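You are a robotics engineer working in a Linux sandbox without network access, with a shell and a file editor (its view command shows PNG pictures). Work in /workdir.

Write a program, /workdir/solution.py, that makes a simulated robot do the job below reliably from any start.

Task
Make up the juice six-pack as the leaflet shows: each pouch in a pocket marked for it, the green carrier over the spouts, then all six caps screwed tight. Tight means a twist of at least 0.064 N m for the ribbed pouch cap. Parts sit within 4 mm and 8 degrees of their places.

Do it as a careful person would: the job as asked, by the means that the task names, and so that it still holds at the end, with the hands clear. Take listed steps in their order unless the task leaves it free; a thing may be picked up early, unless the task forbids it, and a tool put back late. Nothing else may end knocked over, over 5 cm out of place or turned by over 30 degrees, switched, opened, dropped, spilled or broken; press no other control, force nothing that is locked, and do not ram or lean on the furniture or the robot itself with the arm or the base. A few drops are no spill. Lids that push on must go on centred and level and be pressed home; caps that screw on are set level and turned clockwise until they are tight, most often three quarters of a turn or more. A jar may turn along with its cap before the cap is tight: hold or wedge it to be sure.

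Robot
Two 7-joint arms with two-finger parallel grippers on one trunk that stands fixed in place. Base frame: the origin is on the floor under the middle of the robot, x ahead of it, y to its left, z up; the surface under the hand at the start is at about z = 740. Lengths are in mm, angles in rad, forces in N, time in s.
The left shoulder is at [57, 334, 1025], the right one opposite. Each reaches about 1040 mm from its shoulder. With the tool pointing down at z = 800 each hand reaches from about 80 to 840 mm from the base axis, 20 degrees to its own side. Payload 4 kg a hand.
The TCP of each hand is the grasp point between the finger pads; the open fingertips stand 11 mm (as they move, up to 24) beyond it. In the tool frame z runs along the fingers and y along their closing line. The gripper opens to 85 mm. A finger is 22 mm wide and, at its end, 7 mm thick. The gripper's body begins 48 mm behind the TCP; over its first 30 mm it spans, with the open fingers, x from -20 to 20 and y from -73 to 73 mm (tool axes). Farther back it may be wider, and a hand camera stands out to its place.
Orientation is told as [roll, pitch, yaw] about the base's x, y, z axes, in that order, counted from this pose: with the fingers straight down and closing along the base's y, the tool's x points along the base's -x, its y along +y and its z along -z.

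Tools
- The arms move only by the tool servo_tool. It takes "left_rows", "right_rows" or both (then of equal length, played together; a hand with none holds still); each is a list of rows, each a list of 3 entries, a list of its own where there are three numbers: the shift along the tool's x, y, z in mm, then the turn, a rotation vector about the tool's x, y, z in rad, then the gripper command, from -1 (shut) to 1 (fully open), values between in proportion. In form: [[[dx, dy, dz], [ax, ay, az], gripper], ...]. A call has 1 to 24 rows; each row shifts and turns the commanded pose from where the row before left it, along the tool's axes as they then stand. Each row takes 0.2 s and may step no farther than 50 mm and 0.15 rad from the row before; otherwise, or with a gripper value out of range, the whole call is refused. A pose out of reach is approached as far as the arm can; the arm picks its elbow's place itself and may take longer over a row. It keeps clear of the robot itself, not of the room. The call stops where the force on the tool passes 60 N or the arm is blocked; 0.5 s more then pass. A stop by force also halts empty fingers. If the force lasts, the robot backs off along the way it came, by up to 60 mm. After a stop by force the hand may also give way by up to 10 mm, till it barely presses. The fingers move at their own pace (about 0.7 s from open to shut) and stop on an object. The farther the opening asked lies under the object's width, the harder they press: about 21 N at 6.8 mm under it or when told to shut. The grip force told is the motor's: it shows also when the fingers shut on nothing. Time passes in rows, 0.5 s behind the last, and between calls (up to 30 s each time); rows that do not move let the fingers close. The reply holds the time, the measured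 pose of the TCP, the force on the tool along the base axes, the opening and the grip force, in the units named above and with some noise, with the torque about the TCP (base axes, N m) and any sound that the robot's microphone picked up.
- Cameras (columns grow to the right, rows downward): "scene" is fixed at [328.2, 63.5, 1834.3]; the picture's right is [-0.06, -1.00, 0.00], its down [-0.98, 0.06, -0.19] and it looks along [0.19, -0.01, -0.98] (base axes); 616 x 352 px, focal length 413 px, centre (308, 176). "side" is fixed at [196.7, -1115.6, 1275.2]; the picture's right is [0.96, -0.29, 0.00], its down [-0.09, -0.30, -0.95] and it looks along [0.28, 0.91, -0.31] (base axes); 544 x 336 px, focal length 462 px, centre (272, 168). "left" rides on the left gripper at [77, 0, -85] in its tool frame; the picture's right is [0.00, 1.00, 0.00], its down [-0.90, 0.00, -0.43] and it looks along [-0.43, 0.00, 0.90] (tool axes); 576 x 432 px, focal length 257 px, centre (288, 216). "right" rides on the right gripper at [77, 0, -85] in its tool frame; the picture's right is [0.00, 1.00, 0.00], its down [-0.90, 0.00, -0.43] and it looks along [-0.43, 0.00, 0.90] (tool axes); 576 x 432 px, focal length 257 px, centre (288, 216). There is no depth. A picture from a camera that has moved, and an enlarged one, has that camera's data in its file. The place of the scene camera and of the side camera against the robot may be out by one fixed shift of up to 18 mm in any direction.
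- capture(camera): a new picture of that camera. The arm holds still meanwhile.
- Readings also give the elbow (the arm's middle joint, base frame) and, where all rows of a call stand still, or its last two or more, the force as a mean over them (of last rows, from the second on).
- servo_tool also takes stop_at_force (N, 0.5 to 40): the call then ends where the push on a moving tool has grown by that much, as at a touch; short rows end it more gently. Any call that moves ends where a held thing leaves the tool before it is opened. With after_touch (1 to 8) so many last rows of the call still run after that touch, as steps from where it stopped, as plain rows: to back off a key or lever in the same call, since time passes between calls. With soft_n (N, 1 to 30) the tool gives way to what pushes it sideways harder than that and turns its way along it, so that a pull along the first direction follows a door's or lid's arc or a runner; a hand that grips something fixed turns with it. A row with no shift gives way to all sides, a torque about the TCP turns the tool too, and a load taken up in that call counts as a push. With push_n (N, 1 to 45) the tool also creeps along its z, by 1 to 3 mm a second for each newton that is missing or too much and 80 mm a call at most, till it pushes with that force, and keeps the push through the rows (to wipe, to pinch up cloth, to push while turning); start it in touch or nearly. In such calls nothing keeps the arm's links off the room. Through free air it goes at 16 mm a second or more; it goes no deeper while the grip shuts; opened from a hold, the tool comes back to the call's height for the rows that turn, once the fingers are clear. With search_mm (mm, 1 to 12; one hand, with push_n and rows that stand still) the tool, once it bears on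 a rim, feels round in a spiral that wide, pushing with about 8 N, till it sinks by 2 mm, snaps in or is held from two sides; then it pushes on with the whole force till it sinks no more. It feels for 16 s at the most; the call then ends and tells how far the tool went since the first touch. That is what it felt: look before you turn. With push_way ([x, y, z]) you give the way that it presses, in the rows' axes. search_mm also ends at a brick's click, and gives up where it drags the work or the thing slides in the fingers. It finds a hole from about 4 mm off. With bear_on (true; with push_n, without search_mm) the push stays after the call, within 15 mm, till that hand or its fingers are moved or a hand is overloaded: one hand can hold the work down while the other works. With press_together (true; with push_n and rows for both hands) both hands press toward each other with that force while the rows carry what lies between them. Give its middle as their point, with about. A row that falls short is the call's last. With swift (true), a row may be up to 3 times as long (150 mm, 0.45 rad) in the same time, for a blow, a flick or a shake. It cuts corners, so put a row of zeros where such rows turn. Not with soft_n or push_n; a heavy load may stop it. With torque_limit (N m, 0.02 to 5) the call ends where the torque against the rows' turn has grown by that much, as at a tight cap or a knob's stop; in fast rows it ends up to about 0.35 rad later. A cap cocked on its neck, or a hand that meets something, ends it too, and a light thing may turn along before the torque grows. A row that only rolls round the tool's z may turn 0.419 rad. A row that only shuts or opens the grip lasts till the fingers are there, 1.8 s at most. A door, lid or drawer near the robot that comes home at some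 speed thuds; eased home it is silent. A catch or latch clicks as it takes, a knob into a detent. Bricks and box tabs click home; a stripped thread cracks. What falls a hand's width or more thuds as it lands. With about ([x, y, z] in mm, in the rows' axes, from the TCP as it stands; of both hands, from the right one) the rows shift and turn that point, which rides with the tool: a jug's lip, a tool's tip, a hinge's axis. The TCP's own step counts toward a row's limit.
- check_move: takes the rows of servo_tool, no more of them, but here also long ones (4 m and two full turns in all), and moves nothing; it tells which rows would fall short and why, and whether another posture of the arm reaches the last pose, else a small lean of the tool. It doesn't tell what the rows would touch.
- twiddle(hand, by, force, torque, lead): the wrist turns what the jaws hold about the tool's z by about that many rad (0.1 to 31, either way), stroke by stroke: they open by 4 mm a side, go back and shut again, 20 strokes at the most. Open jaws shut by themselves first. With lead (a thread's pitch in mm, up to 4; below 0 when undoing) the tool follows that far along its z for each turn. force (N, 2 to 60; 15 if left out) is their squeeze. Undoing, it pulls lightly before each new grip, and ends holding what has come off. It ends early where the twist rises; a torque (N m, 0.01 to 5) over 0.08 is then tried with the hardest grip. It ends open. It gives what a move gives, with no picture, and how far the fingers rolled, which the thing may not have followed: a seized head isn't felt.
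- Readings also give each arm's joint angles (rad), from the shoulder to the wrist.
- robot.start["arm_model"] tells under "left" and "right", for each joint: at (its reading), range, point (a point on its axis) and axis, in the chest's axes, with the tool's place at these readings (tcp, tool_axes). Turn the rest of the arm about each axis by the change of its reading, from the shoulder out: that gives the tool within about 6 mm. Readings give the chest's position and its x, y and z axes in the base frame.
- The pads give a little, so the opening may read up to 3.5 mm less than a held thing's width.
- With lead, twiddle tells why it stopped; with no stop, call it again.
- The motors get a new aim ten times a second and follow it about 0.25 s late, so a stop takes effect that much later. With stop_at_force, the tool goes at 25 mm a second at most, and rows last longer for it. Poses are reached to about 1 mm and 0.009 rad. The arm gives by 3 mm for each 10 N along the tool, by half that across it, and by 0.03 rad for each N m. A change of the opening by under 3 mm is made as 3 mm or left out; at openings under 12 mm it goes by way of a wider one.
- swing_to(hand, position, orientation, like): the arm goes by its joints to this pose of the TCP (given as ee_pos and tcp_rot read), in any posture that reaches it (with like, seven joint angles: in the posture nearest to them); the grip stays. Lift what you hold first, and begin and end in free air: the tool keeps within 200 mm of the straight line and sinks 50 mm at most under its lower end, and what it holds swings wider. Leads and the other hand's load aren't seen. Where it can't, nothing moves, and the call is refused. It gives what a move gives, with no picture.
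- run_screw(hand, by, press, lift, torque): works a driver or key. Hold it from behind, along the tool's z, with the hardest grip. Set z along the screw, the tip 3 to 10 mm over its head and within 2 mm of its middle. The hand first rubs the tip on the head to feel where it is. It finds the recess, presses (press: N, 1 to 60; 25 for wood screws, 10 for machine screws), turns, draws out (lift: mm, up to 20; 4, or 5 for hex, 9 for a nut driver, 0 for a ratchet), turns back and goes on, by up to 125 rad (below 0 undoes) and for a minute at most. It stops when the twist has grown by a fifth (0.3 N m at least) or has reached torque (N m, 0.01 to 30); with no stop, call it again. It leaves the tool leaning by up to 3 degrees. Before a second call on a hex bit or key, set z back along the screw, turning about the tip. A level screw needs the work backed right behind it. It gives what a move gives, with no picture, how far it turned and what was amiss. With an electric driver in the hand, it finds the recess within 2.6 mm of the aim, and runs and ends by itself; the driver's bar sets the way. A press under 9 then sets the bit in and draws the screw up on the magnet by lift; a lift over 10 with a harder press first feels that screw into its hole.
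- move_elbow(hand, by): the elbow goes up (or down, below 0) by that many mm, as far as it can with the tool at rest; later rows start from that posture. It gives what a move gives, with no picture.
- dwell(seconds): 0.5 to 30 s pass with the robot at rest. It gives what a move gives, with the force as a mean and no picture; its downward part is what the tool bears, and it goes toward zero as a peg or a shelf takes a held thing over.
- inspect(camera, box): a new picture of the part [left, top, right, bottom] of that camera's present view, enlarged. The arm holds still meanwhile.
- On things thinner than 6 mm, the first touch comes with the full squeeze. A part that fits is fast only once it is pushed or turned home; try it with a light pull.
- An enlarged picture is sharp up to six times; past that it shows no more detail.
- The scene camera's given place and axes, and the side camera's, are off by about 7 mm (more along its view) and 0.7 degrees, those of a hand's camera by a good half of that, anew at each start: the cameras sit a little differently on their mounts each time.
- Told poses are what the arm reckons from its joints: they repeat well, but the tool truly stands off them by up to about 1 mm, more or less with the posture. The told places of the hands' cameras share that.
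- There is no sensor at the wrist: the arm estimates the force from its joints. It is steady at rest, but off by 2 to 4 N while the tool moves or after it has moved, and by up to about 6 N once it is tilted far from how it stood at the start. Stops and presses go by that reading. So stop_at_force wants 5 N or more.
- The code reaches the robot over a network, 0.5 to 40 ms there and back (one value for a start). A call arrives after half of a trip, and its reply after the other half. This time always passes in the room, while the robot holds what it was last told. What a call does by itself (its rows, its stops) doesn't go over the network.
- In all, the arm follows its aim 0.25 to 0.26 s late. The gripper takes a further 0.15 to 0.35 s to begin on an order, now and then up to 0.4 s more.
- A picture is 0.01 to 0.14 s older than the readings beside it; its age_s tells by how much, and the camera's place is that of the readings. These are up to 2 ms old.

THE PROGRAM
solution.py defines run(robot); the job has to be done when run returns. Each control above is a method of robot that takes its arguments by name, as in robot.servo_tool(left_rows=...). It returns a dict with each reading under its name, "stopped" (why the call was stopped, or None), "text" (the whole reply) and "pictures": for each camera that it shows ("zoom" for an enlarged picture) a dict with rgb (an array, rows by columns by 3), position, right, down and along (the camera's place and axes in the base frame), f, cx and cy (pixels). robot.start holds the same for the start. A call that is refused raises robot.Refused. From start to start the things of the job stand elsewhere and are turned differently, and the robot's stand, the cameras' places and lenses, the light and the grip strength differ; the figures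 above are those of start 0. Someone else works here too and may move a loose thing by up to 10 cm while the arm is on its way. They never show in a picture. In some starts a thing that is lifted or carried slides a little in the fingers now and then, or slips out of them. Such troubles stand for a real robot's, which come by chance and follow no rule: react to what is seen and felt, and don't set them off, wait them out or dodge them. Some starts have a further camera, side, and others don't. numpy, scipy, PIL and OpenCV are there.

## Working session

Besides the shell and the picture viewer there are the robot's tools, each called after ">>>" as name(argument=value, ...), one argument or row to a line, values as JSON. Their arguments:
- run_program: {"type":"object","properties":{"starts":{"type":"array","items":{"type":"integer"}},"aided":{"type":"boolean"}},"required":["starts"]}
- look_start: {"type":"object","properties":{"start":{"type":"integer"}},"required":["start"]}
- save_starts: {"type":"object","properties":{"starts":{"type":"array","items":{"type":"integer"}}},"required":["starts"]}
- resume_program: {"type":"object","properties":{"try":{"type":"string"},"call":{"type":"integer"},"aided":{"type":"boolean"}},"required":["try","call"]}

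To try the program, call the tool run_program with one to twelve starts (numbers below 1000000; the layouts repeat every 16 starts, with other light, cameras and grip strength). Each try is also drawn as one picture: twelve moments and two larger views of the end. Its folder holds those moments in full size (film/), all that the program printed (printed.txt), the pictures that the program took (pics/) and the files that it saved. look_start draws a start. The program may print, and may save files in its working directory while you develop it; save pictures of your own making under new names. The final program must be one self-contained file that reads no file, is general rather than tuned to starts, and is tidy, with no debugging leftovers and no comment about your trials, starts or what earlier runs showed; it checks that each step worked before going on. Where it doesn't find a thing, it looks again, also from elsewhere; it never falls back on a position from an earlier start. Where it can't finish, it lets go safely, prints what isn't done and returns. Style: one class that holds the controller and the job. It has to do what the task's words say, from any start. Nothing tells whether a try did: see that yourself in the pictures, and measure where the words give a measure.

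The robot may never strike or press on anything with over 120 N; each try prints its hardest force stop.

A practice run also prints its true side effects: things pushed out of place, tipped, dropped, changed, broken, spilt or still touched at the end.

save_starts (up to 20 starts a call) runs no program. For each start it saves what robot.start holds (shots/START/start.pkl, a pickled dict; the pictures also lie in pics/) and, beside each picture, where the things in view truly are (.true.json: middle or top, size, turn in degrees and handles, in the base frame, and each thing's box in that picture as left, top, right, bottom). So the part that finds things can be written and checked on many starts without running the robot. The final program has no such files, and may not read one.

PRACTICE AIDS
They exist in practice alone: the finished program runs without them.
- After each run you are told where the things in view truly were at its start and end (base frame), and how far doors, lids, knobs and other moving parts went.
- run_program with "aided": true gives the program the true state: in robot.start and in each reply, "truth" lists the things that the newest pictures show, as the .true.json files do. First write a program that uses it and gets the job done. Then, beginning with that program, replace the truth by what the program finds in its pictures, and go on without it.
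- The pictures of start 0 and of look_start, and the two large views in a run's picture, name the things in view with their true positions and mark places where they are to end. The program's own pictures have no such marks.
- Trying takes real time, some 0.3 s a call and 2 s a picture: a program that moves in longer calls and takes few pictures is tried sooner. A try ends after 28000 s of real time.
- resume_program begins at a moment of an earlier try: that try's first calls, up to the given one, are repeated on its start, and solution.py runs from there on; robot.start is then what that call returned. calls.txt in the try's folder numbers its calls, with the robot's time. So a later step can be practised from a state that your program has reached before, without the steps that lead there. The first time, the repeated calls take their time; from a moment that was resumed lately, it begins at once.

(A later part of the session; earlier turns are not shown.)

>>> run_program(
  starts=[40,41,42,43,44,45,46,47,48,49,50,51],
)

```text
start 40: the program ran to its end; ended at 816 s after 375 calls; force stops 0; side effects: none; picture: runs/022_start40/film.png
truly, at the start (base frame, mm): pouch jig middle [562.0, 159.0, 762.0], turned 177.0 degrees; uncapped kale pouch middle [644.0, -206.0, 806.0], turned -71.0 degrees; uncapped kale pouch middle [711.0, -187.0, 806.0], turned -76.0 degrees; uncapped kale pouch middle [779.0, -168.0, 806.0], turned -73.0 degrees; uncapped carrot pouch middle [611.0, -91.0, 806.0], turned -77.0 degrees; uncapped carrot pouch middle [679.0, -72.0, 806.0], turned -72.0 degrees; uncapped carrot pouch middle [746.0, -53.0, 806.0], turned -74.0 degrees; pouch carrier middle [666.0, 375.0, 761.0], turned 85.0 degrees; ribbed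 pouch cap middle [502.0, 441.0, 749.0], turned -97.0 degrees; ribbed pouch cap middle [406.0, 104.0, 749.0], turned -120.0 degrees; ribbed pouch cap middle [516.0, 494.0, 749.0], turned -104.0 degrees; ribbed pouch cap middle [363.0, 410.0, 749.0], turned 146.0 degrees; ribbed pouch cap middle [611.0, 545.0, 749.0], turned -5.0 degrees; ribbed pouch cap middle [706.0, 143.0, 749.0], turned -78.0 degrees; pouch tray middle [695.0, -129.0, 748.0], turned -74.0 degrees; cheese potato middle [523.0, -376.0, 764.0], turned 1.0 degrees
truly, at the end (base frame, mm): pouch jig middle [562.0, 159.0, 762.0], turned 177.0 degrees; uncapped kale pouch middle [612.0, 88.0, 816.0], turned -8.0 degrees; uncapped kale pouch middle [613.0, 146.0, 816.0], turned -6.0 degrees; uncapped kale pouch middle [617.0, 204.0, 816.0], turned -7.0 degrees; uncapped carrot pouch middle [506.0, 94.0, 816.0], turned -6.0 degrees; uncapped carrot pouch middle [508.0, 152.0, 816.0], turned -7.0 degrees; uncapped carrot pouch middle [512.0, 210.0, 816.0], turned -8.0 degrees; pouch carrier middle [561.0, 148.0, 881.0], turned -3.0 degrees; ribbed pouch cap middle [512.0, 210.0, 873.0], turned 48.0 degrees; ribbed pouch cap middle [508.0, 152.0, 873.0], turned 71.0 degrees; ribbed pouch cap middle [612.0, 88.0, 873.0], turned 12.0 degrees; ribbed pouch cap middle [613.0, 146.0, 873.0], turned -71.0 degrees; ribbed pouch cap middle [617.0, 204.0, 873.0], turned 139.0 degrees; ribbed pouch cap middle [506.0, 94.0, 873.0], turned 50.0 degrees; cheese potato middle [525.0, -544.0, 764.0], turned -177.0 degrees; cheese potato middle [525.0, -458.0, 764.0], turned 176.0 degrees
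The six-pack is made up.

start 41: the program ran to its end; ended at 811 s after 384 calls; force stops 0; side effects: none; picture: runs/022_start41/film.png
truly, at the start (base frame, mm): pouch jig middle [632.0, -37.0, 762.0], turned -88.0 degrees; uncapped kale pouch middle [508.0, -380.0, 806.0], turned -87.0 degrees; uncapped kale pouch middle [578.0, -380.0, 806.0], turned -92.0 degrees; uncapped kale pouch middle [648.0, -380.0, 806.0], turned -89.0 degrees; uncapped carrot pouch middle [508.0, -260.0, 806.0], turned -93.0 degrees; uncapped carrot pouch middle [578.0, -260.0, 806.0], turned -88.0 degrees; uncapped carrot pouch middle [648.0, -260.0, 806.0], turned -90.0 degrees; pouch carrier middle [623.0, 269.0, 761.0], turned -85.0 degrees; ribbed pouch cap middle [388.0, 301.0, 749.0], turned -4.0 degrees; ribbed pouch cap middle [351.0, -75.0, 749.0], turned -5.0 degrees; ribbed pouch cap middle [547.0, 137.0, 749.0], turned 81.0 degrees; ribbed pouch cap middle [463.0, 70.0, 749.0], turned -111.0 degrees; ribbed pouch cap middle [403.0, 66.0, 749.0], turned 36.0 degrees; ribbed pouch cap middle [426.0, 200.0, 749.0], turned -33.0 degrees; cheese potato middle [523.0, -526.0, 764.0], turned 1.0 degrees; pouch tray middle [578.0, -320.0, 748.0], turned -90.0 degrees
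truly, at the end (base frame, mm): pouch jig middle [632.0, -37.0, 762.0], turned -88.0 degrees; uncapped kale pouch middle [583.0, 15.0, 816.0], turned -92.0 degrees; uncapped kale pouch middle [641.0, 17.0, 816.0], turned -92.0 degrees; uncapped kale pouch middle [699.0, 18.0, 816.0], turned -92.0 degrees; uncapped carrot pouch middle [586.0, -91.0, 816.0], turned -92.0 degrees; uncapped carrot pouch middle [643.0, -88.0, 816.0], turned -92.0 degrees; uncapped carrot pouch middle [702.0, -88.0, 816.0], turned -93.0 degrees; pouch carrier middle [643.0, -36.0, 881.0], turned -89.0 degrees; ribbed pouch cap middle [583.0, 15.0, 873.0], turned 153.0 degrees; ribbed pouch cap middle [702.0, -88.0, 873.0], turned 151.0 degrees; ribbed pouch cap middle [641.0, 17.0, 873.0], turned -112.0 degrees; ribbed pouch cap middle [643.0, -88.0, 873.0], turned 35.0 degrees; ribbed pouch cap middle [699.0, 18.0, 873.0], turned -177.0 degrees; ribbed pouch cap middle [586.0, -91.0, 873.0], turned 174.0 degrees; cheese potato middle [523.0, -526.0, 764.0], turned 1.0 degrees; cheese potato middle [525.0, -608.0, 764.0], turned 176.0 degrees
The six-pack is made up.

start 42: the program ran to its end; ended at 787 s after 374 calls; force stops 0; side effects: none; picture: runs/022_start42/film.png
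truly, at the start (base frame, mm): pouch jig middle [636.0, 19.0, 762.0], turned -94.0 degrees; uncapped kale pouch middle [641.0, -306.0, 806.0], turned -85.0 degrees; uncapped kale pouch middle [711.0, -304.0, 806.0], turned -90.0 degrees; uncapped kale pouch middle [781.0, -303.0, 806.0], turned -87.0 degrees; uncapped carrot pouch middle [638.0, -186.0, 806.0], turned -91.0 degrees; uncapped carrot pouch middle [708.0, -184.0, 806.0], turned -86.0 degrees; uncapped carrot pouch middle [778.0, -183.0, 806.0], turned -88.0 degrees; pouch carrier middle [671.0, 308.0, 761.0], turned -104.0 degrees; ribbed pouch cap middle [488.0, 72.0, 749.0], turned 107.0 degrees; ribbed pouch cap middle [434.0, 160.0, 749.0], turned 100.0 degrees; ribbed pouch cap middle [544.0, 319.0, 749.0], turned -95.0 degrees; ribbed pouch cap middle [433.0, -1.0, 749.0], turned -119.0 degrees; ribbed pouch cap middle [373.0, 339.0, 749.0], turned -44.0 degrees; ribbed pouch cap middle [512.0, 200.0, 749.0], turned -164.0 degrees; pouch tray middle [710.0, -244.0, 748.0], turned -88.0 degrees; cheese potato middle [523.0, -475.0, 764.0], turned 1.0 degrees
truly, at the end (base frame, mm): pouch jig middle [636.0, 19.0, 762.0], turned -94.0 degrees; uncapped kale pouch middle [591.0, 77.0, 816.0], turned -97.0 degrees; uncapped kale pouch middle [649.0, 72.0, 816.0], turned -98.0 degrees; uncapped kale pouch middle [707.0, 69.0, 816.0], turned -97.0 degrees; uncapped carrot pouch middle [585.0, -29.0, 816.0], turned -97.0 degrees; uncapped carrot pouch middle [642.0, -34.0, 816.0], turned -96.0 degrees; uncapped carrot pouch middle [700.0, -37.0, 816.0], turned -98.0 degrees; pouch carrier middle [646.0, 18.0, 881.0], turned -94.0 degrees; ribbed pouch cap middle [585.0, -29.0, 873.0], turned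 -55.0 degrees; ribbed pouch cap middle [700.0, -37.0, 873.0], turned -93.0 degrees; ribbed pouch cap middle [642.0, -34.0, 873.0], turned 53.0 degrees; ribbed pouch cap middle [707.0, 69.0, 873.0], turned 88.0 degrees; ribbed pouch cap middle [649.0, 72.0, 873.0], turned 110.0 degrees; ribbed pouch cap middle [591.0, 77.0, 873.0], turned -9.0 degrees; cheese potato middle [525.0, -558.0, 764.0], turned 176.0 degrees; cheese potato middle [523.0, -475.0, 764.0], turned 1.0 degrees
The six-pack is made up.

start 43: the program ran to its end; ended at 811 s after 379 calls; force stops 0; side effects: none; picture: runs/022_start43/film.png
truly, at the start (base frame, mm): pouch jig middle [617.0, 39.0, 762.0], turned -25.0 degrees; uncapped kale pouch middle [643.0, -313.0, 806.0], turned -83.0 degrees; uncapped kale pouch middle [712.0, -308.0, 806.0], turned -88.0 degrees; uncapped kale pouch middle [782.0, -303.0, 806.0], turned -85.0 degrees; uncapped carrot pouch middle [634.0, -194.0, 806.0], turned -89.0 degrees; uncapped carrot pouch middle [704.0, -189.0, 806.0], turned -84.0 degrees; uncapped carrot pouch middle [774.0, -184.0, 806.0], turned -86.0 degrees; pouch carrier middle [673.0, 276.0, 761.0], turned -90.0 degrees; ribbed pouch cap middle [385.0, 1.0, 749.0], turned -168.0 degrees; ribbed pouch cap middle [386.0, 335.0, 749.0], turned 64.0 degrees; ribbed pouch cap middle [551.0, 316.0, 749.0], turned -136.0 degrees; ribbed pouch cap middle [546.0, 404.0, 749.0], turned -164.0 degrees; ribbed pouch cap middle [491.0, 254.0, 749.0], turned -170.0 degrees; ribbed pouch cap middle [428.0, 117.0, 749.0], turned 88.0 degrees; pouch tray middle [708.0, -249.0, 748.0], turned -86.0 degrees; cheese potato middle [523.0, -475.0, 764.0], turned 1.0 degrees
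truly, at the end (base frame, mm): pouch jig middle [617.0, 39.0, 762.0], turned -25.0 degrees; uncapped kale pouch middle [548.0, 18.0, 816.0], turned -29.0 degrees; uncapped kale pouch middle [572.0, 71.0, 816.0], turned -27.0 degrees; uncapped kale pouch middle [598.0, 123.0, 816.0], turned -29.0 degrees; uncapped carrot pouch middle [643.0, -26.0, 816.0], turned -28.0 degrees; uncapped carrot pouch middle [669.0, 26.0, 816.0], turned -28.0 degrees; uncapped carrot pouch middle [693.0, 78.0, 816.0], turned -27.0 degrees; pouch carrier middle [621.0, 48.0, 881.0], turned 155.0 degrees; ribbed pouch cap middle [548.0, 18.0, 873.0], turned 28.0 degrees; ribbed pouch cap middle [598.0, 123.0, 873.0], turned -141.0 degrees; ribbed pouch cap middle [572.0, 71.0, 873.0], turned 12.0 degrees; ribbed pouch cap middle [643.0, -26.0, 873.0], turned -28.0 degrees; ribbed pouch cap middle [693.0, 78.0, 873.0], turned -5.0 degrees; ribbed pouch cap middle [669.0, 26.0, 873.0], turned -94.0 degrees; cheese potato middle [525.0, -558.0, 764.0], turned 176.0 degrees; cheese potato middle [523.0, -475.0, 764.0], turned 1.0 degrees
The six-pack is made up.

start 44: the program ran to its end; ended at 843 s after 420 calls; force stops 0; side effects: none; picture: runs/022_start44/film.png
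truly, at the start (base frame, mm): pouch jig middle [597.0, 80.0, 762.0], turned -92.0 degrees; uncapped kale pouch middle [528.0, -251.0, 806.0], turned -93.0 degrees; uncapped kale pouch middle [597.0, -258.0, 806.0], turned -98.0 degrees; uncapped kale pouch middle [667.0, -266.0, 806.0], turned -95.0 degrees; uncapped carrot pouch middle [541.0, -131.0, 806.0], turned -99.0 degrees; uncapped carrot pouch middle [610.0, -139.0, 806.0], turned -94.0 degrees; uncapped carrot pouch middle [680.0, -147.0, 806.0], turned -96.0 degrees; pouch carrier middle [687.0, 315.0, 761.0], turned -90.0 degrees; ribbed pouch cap middle [538.0, 300.0, 749.0], turned -112.0 degrees; ribbed pouch cap middle [452.0, -17.0, 749.0], turned -151.0 degrees; ribbed pouch cap middle [550.0, 375.0, 749.0], turned 107.0 degrees; ribbed pouch cap middle [446.0, 316.0, 749.0], turned 143.0 degrees; ribbed pouch cap middle [748.0, 104.0, 749.0], turned -128.0 degrees; ribbed pouch cap middle [430.0, 433.0, 749.0], turned -84.0 degrees; pouch tray middle [604.0, -199.0, 748.0], turned -96.0 degrees; cheese potato middle [523.0, -425.0, 764.0], turned 1.0 degrees
truly, at the end (base frame, mm): pouch jig middle [597.0, 80.0, 762.0], turned -92.0 degrees; uncapped kale pouch middle [552.0, 135.0, 816.0], turned -97.0 degrees; uncapped kale pouch middle [609.0, 133.0, 816.0], turned -96.0 degrees; uncapped kale pouch middle [667.0, 131.0, 816.0], turned -96.0 degrees; uncapped carrot pouch middle [547.0, 29.0, 816.0], turned -97.0 degrees; uncapped carrot pouch middle [605.0, 28.0, 816.0], turned -96.0 degrees; uncapped carrot pouch middle [663.0, 25.0, 816.0], turned -96.0 degrees; pouch carrier middle [607.0, 81.0, 881.0], turned -92.0 degrees; ribbed pouch cap middle [663.0, 25.0, 873.0], turned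 36.0 degrees; ribbed pouch cap middle [547.0, 29.0, 873.0], turned 80.0 degrees; ribbed pouch cap middle [552.0, 135.0, 873.0], turned -99.0 degrees; ribbed pouch cap middle [667.0, 131.0, 873.0], turned -58.0 degrees; ribbed pouch cap middle [609.0, 133.0, 873.0], turned 59.0 degrees; ribbed pouch cap middle [605.0, 28.0, 873.0], turned 50.0 degrees; cheese potato middle [525.0, -594.0, 764.0], turned -177.0 degrees; cheese potato middle [525.0, -508.0, 764.0], turned 176.0 degrees
The six-pack is made up.

start 45: the program ran to its end; ended at 812 s after 392 calls; force stops 0; side effects: none; picture: runs/022_start45/film.png
truly, at the start (base frame, mm): pouch jig middle [678.0, -14.0, 762.0], turned -23.0 degrees; uncapped kale pouch middle [625.0, -379.0, 806.0], turned -80.0 degrees; uncapped kale pouch middle [694.0, -370.0, 806.0], turned -85.0 degrees; uncapped kale pouch middle [764.0, -361.0, 806.0], turned -82.0 degrees; uncapped carrot pouch middle [609.0, -260.0, 806.0], turned -86.0 degrees; uncapped carrot pouch middle [679.0, -251.0, 806.0], turned -81.0 degrees; uncapped carrot pouch middle [748.0, -242.0, 806.0], turned -83.0 degrees; pouch carrier middle [737.0, 215.0, 761.0], turned -90.0 degrees; ribbed pouch cap middle [579.0, 352.0, 749.0], turned -127.0 degrees; ribbed pouch cap middle [428.0, 274.0, 749.0], turned 0.0 degrees; ribbed pouch cap middle [494.0, 50.0, 749.0], turned 19.0 degrees; ribbed pouch cap middle [461.0, 209.0, 749.0], turned -3.0 degrees; ribbed pouch cap middle [445.0, 348.0, 749.0], turned -14.0 degrees; ribbed pouch cap middle [470.0, 117.0, 749.0], turned 34.0 degrees; pouch tray middle [687.0, -310.0, 748.0], turned -83.0 degrees; cheese potato middle [573.0, -525.0, 764.0], turned 1.0 degrees
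truly, at the end (base frame, mm): pouch jig middle [678.0, -14.0, 762.0], turned -23.0 degrees; uncapped kale pouch middle [611.0, -37.0, 816.0], turned -27.0 degrees; uncapped kale pouch middle [634.0, 17.0, 816.0], turned -25.0 degrees; uncapped kale pouch middle [657.0, 69.0, 816.0], turned -26.0 degrees; uncapped carrot pouch middle [708.0, -79.0, 816.0], turned -28.0 degrees; uncapped carrot pouch middle [730.0, -25.0, 816.0], turned -26.0 degrees; uncapped carrot pouch middle [754.0, 27.0, 816.0], turned -26.0 degrees; pouch carrier middle [682.0, -5.0, 881.0], turned 156.0 degrees; ribbed pouch cap middle [611.0, -37.0, 873.0], turned 18.0 degrees; ribbed pouch cap middle [634.0, 17.0, 873.0], turned 160.0 degrees; ribbed pouch cap middle [754.0, 27.0, 873.0], turned -142.0 degrees; ribbed pouch cap middle [730.0, -25.0, 873.0], turned 178.0 degrees; ribbed pouch cap middle [708.0, -79.0, 873.0], turned 122.0 degrees; ribbed pouch cap middle [657.0, 69.0, 873.0], turned -166.0 degrees; cheese potato middle [573.0, -525.0, 764.0], turned 1.0 degrees; cheese potato middle [575.0, -608.0, 764.0], turned 176.0 degrees
The six-pack is made up.

start 46: the program ran to its end; ended at 786 s after 377 calls; force stops 0; side effects: none; picture: runs/022_start46/film.png
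truly, at the start (base frame, mm): pouch jig middle [660.0, 64.0, 762.0], turned -92.0 degrees; uncapped kale pouch middle [591.0, -268.0, 806.0], turned -86.0 degrees; uncapped kale pouch middle [661.0, -267.0, 806.0], turned -91.0 degrees; uncapped kale pouch middle [731.0, -266.0, 806.0], turned -88.0 degrees; uncapped carrot pouch middle [589.0, -148.0, 806.0], turned -92.0 degrees; uncapped carrot pouch middle [659.0, -147.0, 806.0], turned -87.0 degrees; uncapped carrot pouch middle [729.0, -146.0, 806.0], turned -89.0 degrees; pouch carrier middle [670.0, 308.0, 761.0], turned -87.0 degrees; ribbed pouch cap middle [496.0, 268.0, 749.0], turned -50.0 degrees; ribbed pouch cap middle [476.0, -33.0, 749.0], turned -142.0 degrees; ribbed pouch cap middle [456.0, 78.0, 749.0], turned -125.0 degrees; ribbed pouch cap middle [416.0, 133.0, 749.0], turned -18.0 degrees; ribbed pouch cap middle [453.0, 344.0, 749.0], turned -135.0 degrees; ribbed pouch cap middle [591.0, 461.0, 749.0], turned 9.0 degrees; cheese potato middle [523.0, -426.0, 764.0], turned 1.0 degrees; pouch tray middle [660.0, -207.0, 748.0], turned -89.0 degrees
truly, at the end (base frame, mm): pouch jig middle [660.0, 64.0, 762.0], turned -92.0 degrees; uncapped kale pouch middle [614.0, 119.0, 816.0], turned -95.0 degrees; uncapped kale pouch middle [672.0, 117.0, 816.0], turned -96.0 degrees; uncapped kale pouch middle [730.0, 115.0, 816.0], turned -96.0 degrees; uncapped carrot pouch middle [610.0, 14.0, 816.0], turned -96.0 degrees; uncapped carrot pouch middle [668.0, 11.0, 816.0], turned -97.0 degrees; uncapped carrot pouch middle [726.0, 10.0, 816.0], turned -95.0 degrees; pouch carrier middle [671.0, 64.0, 881.0], turned -92.0 degrees; ribbed pouch cap middle [668.0, 11.0, 873.0], turned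 105.0 degrees; ribbed pouch cap middle [730.0, 115.0, 873.0], turned 57.0 degrees; ribbed pouch cap middle [726.0, 10.0, 873.0], turned 62.0 degrees; ribbed pouch cap middle [672.0, 117.0, 873.0], turned 169.0 degrees; ribbed pouch cap middle [614.0, 119.0, 873.0], turned 29.0 degrees; ribbed pouch cap middle [610.0, 14.0, 873.0], turned 146.0 degrees; cheese potato middle [525.0, -594.0, 764.0], turned -177.0 degrees; cheese potato middle [525.0, -508.0, 764.0], turned 176.0 degrees
The six-pack is made up.

start 47: the program ran to its end; ended at 828 s after 399 calls; force stops 0; side effects: none; picture: runs/022_start47/film.png
truly, at the start (base frame, mm): pouch jig middle [616.0, 98.0, 762.0], turned -90.0 degrees; uncapped kale pouch middle [605.0, -265.0, 806.0], turned -85.0 degrees; uncapped kale pouch middle [675.0, -262.0, 806.0], turned -90.0 degrees; uncapped kale pouch middle [745.0, -259.0, 806.0], turned -87.0 degrees; uncapped carrot pouch middle [600.0, -145.0, 806.0], turned -91.0 degrees; uncapped carrot pouch middle [670.0, -142.0, 806.0], turned -86.0 degrees; uncapped carrot pouch middle [740.0, -140.0, 806.0], turned -88.0 degrees; pouch carrier middle [643.0, 331.0, 761.0], turned -91.0 degrees; ribbed pouch cap middle [499.0, 361.0, 749.0], turned 62.0 degrees; ribbed pouch cap middle [428.0, 249.0, 749.0], turned 14.0 degrees; ribbed pouch cap middle [459.0, 67.0, 749.0], turned -93.0 degrees; ribbed pouch cap middle [385.0, 430.0, 749.0], turned 49.0 degrees; ribbed pouch cap middle [766.0, 24.0, 749.0], turned -50.0 degrees; ribbed pouch cap middle [366.0, 348.0, 749.0], turned -145.0 degrees; cheese potato middle [523.0, -425.0, 764.0], turned 1.0 degrees; pouch tray middle [672.0, -202.0, 748.0], turned -88.0 degrees
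truly, at the end (base frame, mm): pouch jig middle [616.0, 98.0, 762.0], turned -90.0 degrees; uncapped kale pouch middle [568.0, 151.0, 816.0], turned -94.0 degrees; uncapped kale pouch middle [625.0, 151.0, 816.0], turned -93.0 degrees; uncapped kale pouch middle [684.0, 150.0, 816.0], turned -93.0 degrees; uncapped carrot pouch middle [567.0, 45.0, 816.0], turned -93.0 degrees; uncapped carrot pouch middle [625.0, 45.0, 816.0], turned -94.0 degrees; uncapped carrot pouch middle [684.0, 45.0, 816.0], turned -94.0 degrees; pouch carrier middle [627.0, 97.0, 881.0], turned -90.0 degrees; ribbed pouch cap middle [625.0, 45.0, 873.0], turned -151.0 degrees; ribbed pouch cap middle [684.0, 45.0, 873.0], turned 177.0 degrees; ribbed pouch cap middle [567.0, 45.0, 873.0], turned 85.0 degrees; ribbed pouch cap middle [568.0, 151.0, 873.0], turned -172.0 degrees; ribbed pouch cap middle [684.0, 150.0, 873.0], turned 107.0 degrees; ribbed pouch cap middle [625.0, 151.0, 873.0], turned 14.0 degrees; cheese potato middle [525.0, -594.0, 764.0], turned -177.0 degrees; cheese potato middle [525.0, -508.0, 764.0], turned 176.0 degrees
The six-pack is made up.

start 48: the program ran to its end; ended at 786 s after 376 calls; force stops 0; side effects: none; picture: runs/022_start48/film.png
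truly, at the start (base frame, mm): pouch jig middle [639.0, 88.0, 762.0], turned -83.0 degrees; uncapped kale pouch middle [585.0, -270.0, 806.0], turned -87.0 degrees; uncapped kale pouch middle [655.0, -270.0, 806.0], turned -92.0 degrees; uncapped kale pouch middle [725.0, -271.0, 806.0], turned -89.0 degrees; uncapped carrot pouch middle [585.0, -150.0, 806.0], turned -93.0 degrees; uncapped carrot pouch middle [655.0, -150.0, 806.0], turned -88.0 degrees; uncapped carrot pouch middle [725.0, -151.0, 806.0], turned -90.0 degrees; pouch carrier middle [676.0, 333.0, 761.0], turned -89.0 degrees; ribbed pouch cap middle [488.0, 54.0, 749.0], turned -126.0 degrees; ribbed pouch cap middle [464.0, 231.0, 749.0], turned 114.0 degrees; ribbed pouch cap middle [513.0, 319.0, 749.0], turned -79.0 degrees; ribbed pouch cap middle [392.0, 360.0, 749.0], turned -148.0 degrees; ribbed pouch cap middle [482.0, 157.0, 749.0], turned 132.0 degrees; ribbed pouch cap middle [342.0, 246.0, 749.0], turned -44.0 degrees; cheese potato middle [525.0, -594.0, 764.0], turned -177.0 degrees; cheese potato middle [525.0, -508.0, 764.0], turned 176.0 degrees
truly, at the end (base frame, mm): pouch jig middle [639.0, 88.0, 762.0], turned -83.0 degrees; uncapped kale pouch middle [585.0, 135.0, 816.0], turned -88.0 degrees; uncapped kale pouch middle [643.0, 142.0, 816.0], turned -86.0 degrees; uncapped kale pouch middle [700.0, 150.0, 816.0], turned -87.0 degrees; uncapped carrot pouch middle [597.0, 31.0, 816.0], turned -87.0 degrees; uncapped carrot pouch middle [655.0, 38.0, 816.0], turned -84.0 degrees; uncapped carrot pouch middle [713.0, 44.0, 816.0], turned -86.0 degrees; pouch carrier middle [651.0, 89.0, 881.0], turned -83.0 degrees; ribbed pouch cap middle [655.0, 38.0, 873.0],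 turned 53.0 degrees; ribbed pouch cap middle [597.0, 31.0, 873.0], turned -88.0 degrees; ribbed pouch cap middle [713.0, 44.0, 873.0], turned 77.0 degrees; ribbed pouch cap middle [643.0, 142.0, 873.0], turned 9.0 degrees; ribbed pouch cap middle [585.0, 135.0, 873.0], turned -32.0 degrees; ribbed pouch cap middle [700.0, 150.0, 873.0], turned 133.0 degrees; cheese potato middle [525.0, -594.0, 764.0], turned -177.0 degrees; cheese potato middle [525.0, -508.0, 764.0], turned 176.0 degrees
The six-pack is made up.

start 49: the program ran to its end; ended at 911 s after 441 calls; force stops 0; side effects: none; picture: runs/022_start49/film.png
truly, at the start (base frame, mm): pouch jig middle [705.0, 91.0, 762.0], turned -88.0 degrees; uncapped kale pouch middle [580.0, -258.0, 806.0], turned -86.0 degrees; uncapped kale pouch middle [650.0, -258.0, 806.0], turned -91.0 degrees; uncapped kale pouch middle [720.0, -257.0, 806.0], turned -88.0 degrees; uncapped carrot pouch middle [579.0, -138.0, 806.0], turned -92.0 degrees; uncapped carrot pouch middle [649.0, -138.0, 806.0], turned -87.0 degrees; uncapped carrot pouch middle [719.0, -137.0, 806.0], turned -89.0 degrees; pouch carrier middle [718.0, 343.0, 761.0], turned -68.0 degrees; ribbed pouch cap middle [519.0, 48.0, 749.0], turned -34.0 degrees; ribbed pouch cap middle [528.0, 269.0, 749.0], turned 160.0 degrees; ribbed pouch cap middle [455.0, 304.0, 749.0], turned -175.0 degrees; ribbed pouch cap middle [601.0, 480.0, 749.0], turned 129.0 degrees; ribbed pouch cap middle [539.0, 117.0, 749.0], turned 147.0 degrees; ribbed pouch cap middle [880.0, 14.0, 749.0], turned -174.0 degrees; pouch tray middle [649.0, -198.0, 748.0], turned -89.0 degrees; cheese potato middle [623.0, -426.0, 764.0], turned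 1.0 degrees
truly, at the end (base frame, mm): pouch jig middle [705.0, 91.0, 762.0], turned -88.0 degrees; uncapped kale pouch middle [656.0, 143.0, 816.0], turned -91.0 degrees; uncapped kale pouch middle [714.0, 145.0, 816.0], turned -93.0 degrees; uncapped kale pouch middle [771.0, 147.0, 816.0], turned -93.0 degrees; uncapped carrot pouch middle [659.0, 38.0, 816.0], turned -91.0 degrees; uncapped carrot pouch middle [716.0, 40.0, 816.0], turned -91.0 degrees; uncapped carrot pouch middle [774.0, 41.0, 816.0], turned -92.0 degrees; pouch carrier middle [715.0, 91.0, 881.0], turned -88.0 degrees; ribbed pouch cap middle [716.0, 40.0, 873.0], turned 154.0 degrees; ribbed pouch cap middle [714.0, 145.0, 873.0], turned -35.0 degrees; ribbed pouch cap middle [771.0, 147.0, 873.0], turned -12.0 degrees; ribbed pouch cap middle [656.0, 143.0, 873.0], turned -84.0 degrees; ribbed pouch cap middle [774.0, 41.0, 873.0], turned -37.0 degrees; ribbed pouch cap middle [659.0, 38.0, 873.0], turned 43.0 degrees; cheese potato middle [625.0, -594.0, 764.0], turned -177.0 degrees; cheese potato middle [625.0, -508.0, 764.0], turned 176.0 degrees
The six-pack is made up.

start 50: the program ran to its end; ended at 821 s after 396 calls; force stops 0; side effects: none; picture: runs/022_start50/film.png
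truly, at the start (base frame, mm): pouch jig middle [621.0, 2.0, 762.0], turned -91.0 degrees; uncapped kale pouch middle [494.0, -363.0, 806.0], turned -85.0 degrees; uncapped kale pouch middle [564.0, -360.0, 806.0], turned -90.0 degrees; uncapped kale pouch middle [634.0, -358.0, 806.0], turned -87.0 degrees; uncapped carrot pouch middle [489.0, -243.0, 806.0], turned -91.0 degrees; uncapped carrot pouch middle [559.0, -240.0, 806.0], turned -86.0 degrees; uncapped carrot pouch middle [629.0, -238.0, 806.0], turned -88.0 degrees; pouch carrier middle [696.0, 228.0, 761.0], turned -88.0 degrees; ribbed pouch cap middle [456.0, -103.0, 749.0], turned -158.0 degrees; ribbed pouch cap middle [762.0, 66.0, 749.0], turned -52.0 degrees; ribbed pouch cap middle [401.0, 6.0, 749.0], turned 176.0 degrees; ribbed pouch cap middle [472.0, 182.0, 749.0], turned 23.0 degrees; ribbed pouch cap middle [479.0, 26.0, 749.0], turned 94.0 degrees; ribbed pouch cap middle [529.0, 181.0, 749.0], turned -168.0 degrees; pouch tray middle [561.0, -300.0, 748.0], turned -88.0 degrees; cheese potato middle [523.0, -525.0, 764.0], turned 1.0 degrees
truly, at the end (base frame, mm): pouch jig middle [621.0, 2.0, 762.0], turned -91.0 degrees; uncapped kale pouch middle [574.0, 56.0, 816.0], turned -95.0 degrees; uncapped kale pouch middle [632.0, 55.0, 816.0], turned -94.0 degrees; uncapped kale pouch middle [690.0, 53.0, 816.0], turned -94.0 degrees; uncapped carrot pouch middle [572.0, -50.0, 816.0], turned -93.0 degrees; uncapped carrot pouch middle [630.0, -50.0, 816.0], turned -94.0 degrees; uncapped carrot pouch middle [688.0, -51.0, 816.0], turned -93.0 degrees; pouch carrier middle [630.0, 1.0, 881.0], turned -91.0 degrees; ribbed pouch cap middle [632.0, 55.0, 873.0], turned 39.0 degrees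; ribbed pouch cap middle [688.0, -51.0, 873.0], turned 98.0 degrees; ribbed pouch cap middle [630.0, -50.0, 873.0], turned 4.0 degrees; ribbed pouch cap middle [690.0, 53.0, 873.0], turned -158.0 degrees; ribbed pouch cap middle [572.0, -50.0, 873.0], turned -96.0 degrees; ribbed pouch cap middle [574.0, 56.0, 873.0], turned -10.0 degrees; cheese potato middle [523.0, -525.0, 764.0], turned 1.0 degrees; cheese potato middle [525.0, -608.0, 764.0], turned 176.0 degrees
The six-pack is made up.

start 51: the program ran to its end; ended at 825 s after 386 calls; force stops 0; side effects: none; picture: runs/022_start51/film.png
truly, at the start (base frame, mm): pouch jig middle [602.0, 74.0, 762.0], turned -91.0 degrees; uncapped kale pouch middle [577.0, -261.0, 806.0], turned -88.0 degrees; uncapped kale pouch middle [647.0, -262.0, 806.0], turned -93.0 degrees; uncapped kale pouch middle [717.0, -262.0, 806.0], turned -90.0 degrees; uncapped carrot pouch middle [578.0, -141.0, 806.0], turned -94.0 degrees; uncapped carrot pouch middle [648.0, -142.0, 806.0], turned -89.0 degrees; uncapped carrot pouch middle [718.0, -142.0, 806.0], turned -91.0 degrees; pouch carrier middle [690.0, 314.0, 761.0], turned -89.0 degrees; ribbed pouch cap middle [434.0, 184.0, 749.0], turned 112.0 degrees; ribbed pouch cap middle [439.0, 314.0, 749.0], turned 56.0 degrees; ribbed pouch cap middle [748.0, 183.0, 749.0], turned 120.0 degrees; ribbed pouch cap middle [501.0, 241.0, 749.0], turned 13.0 degrees; ribbed pouch cap middle [446.0, 480.0, 749.0], turned 107.0 degrees; ribbed pouch cap middle [558.0, 251.0, 749.0], turned -87.0 degrees; pouch tray middle [648.0, -202.0, 748.0], turned -91.0 degrees; cheese potato middle [523.0, -425.0, 764.0], turned 1.0 degrees
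truly, at the end (base frame, mm): pouch jig middle [602.0, 74.0, 762.0], turned -91.0 degrees; uncapped kale pouch middle [555.0, 128.0, 816.0], turned -95.0 degrees; uncapped kale pouch middle [613.0, 127.0, 816.0], turned -94.0 degrees; uncapped kale pouch middle [671.0, 126.0, 816.0], turned -96.0 degrees; uncapped carrot pouch middle [553.0, 22.0, 816.0], turned -95.0 degrees; uncapped carrot pouch middle [611.0, 21.0, 816.0], turned -95.0 degrees; uncapped carrot pouch middle [669.0, 20.0, 816.0], turned -95.0 degrees; pouch carrier middle [611.0, 73.0, 881.0], turned -91.0 degrees; ribbed pouch cap middle [669.0, 20.0, 873.0], turned -82.0 degrees; ribbed pouch cap middle [555.0, 128.0, 873.0], turned -146.0 degrees; ribbed pouch cap middle [553.0, 22.0, 873.0], turned -93.0 degrees; ribbed pouch cap middle [613.0, 127.0, 873.0], turned -169.0 degrees; ribbed pouch cap middle [611.0, 21.0, 873.0], turned -121.0 degrees; ribbed pouch cap middle [671.0, 126.0, 873.0], turned 79.0 degrees; cheese potato middle [525.0, -594.0, 764.0], turned -177.0 degrees; cheese potato middle [525.0, -508.0, 764.0], turned 176.0 degrees
The six-pack is made up.
```

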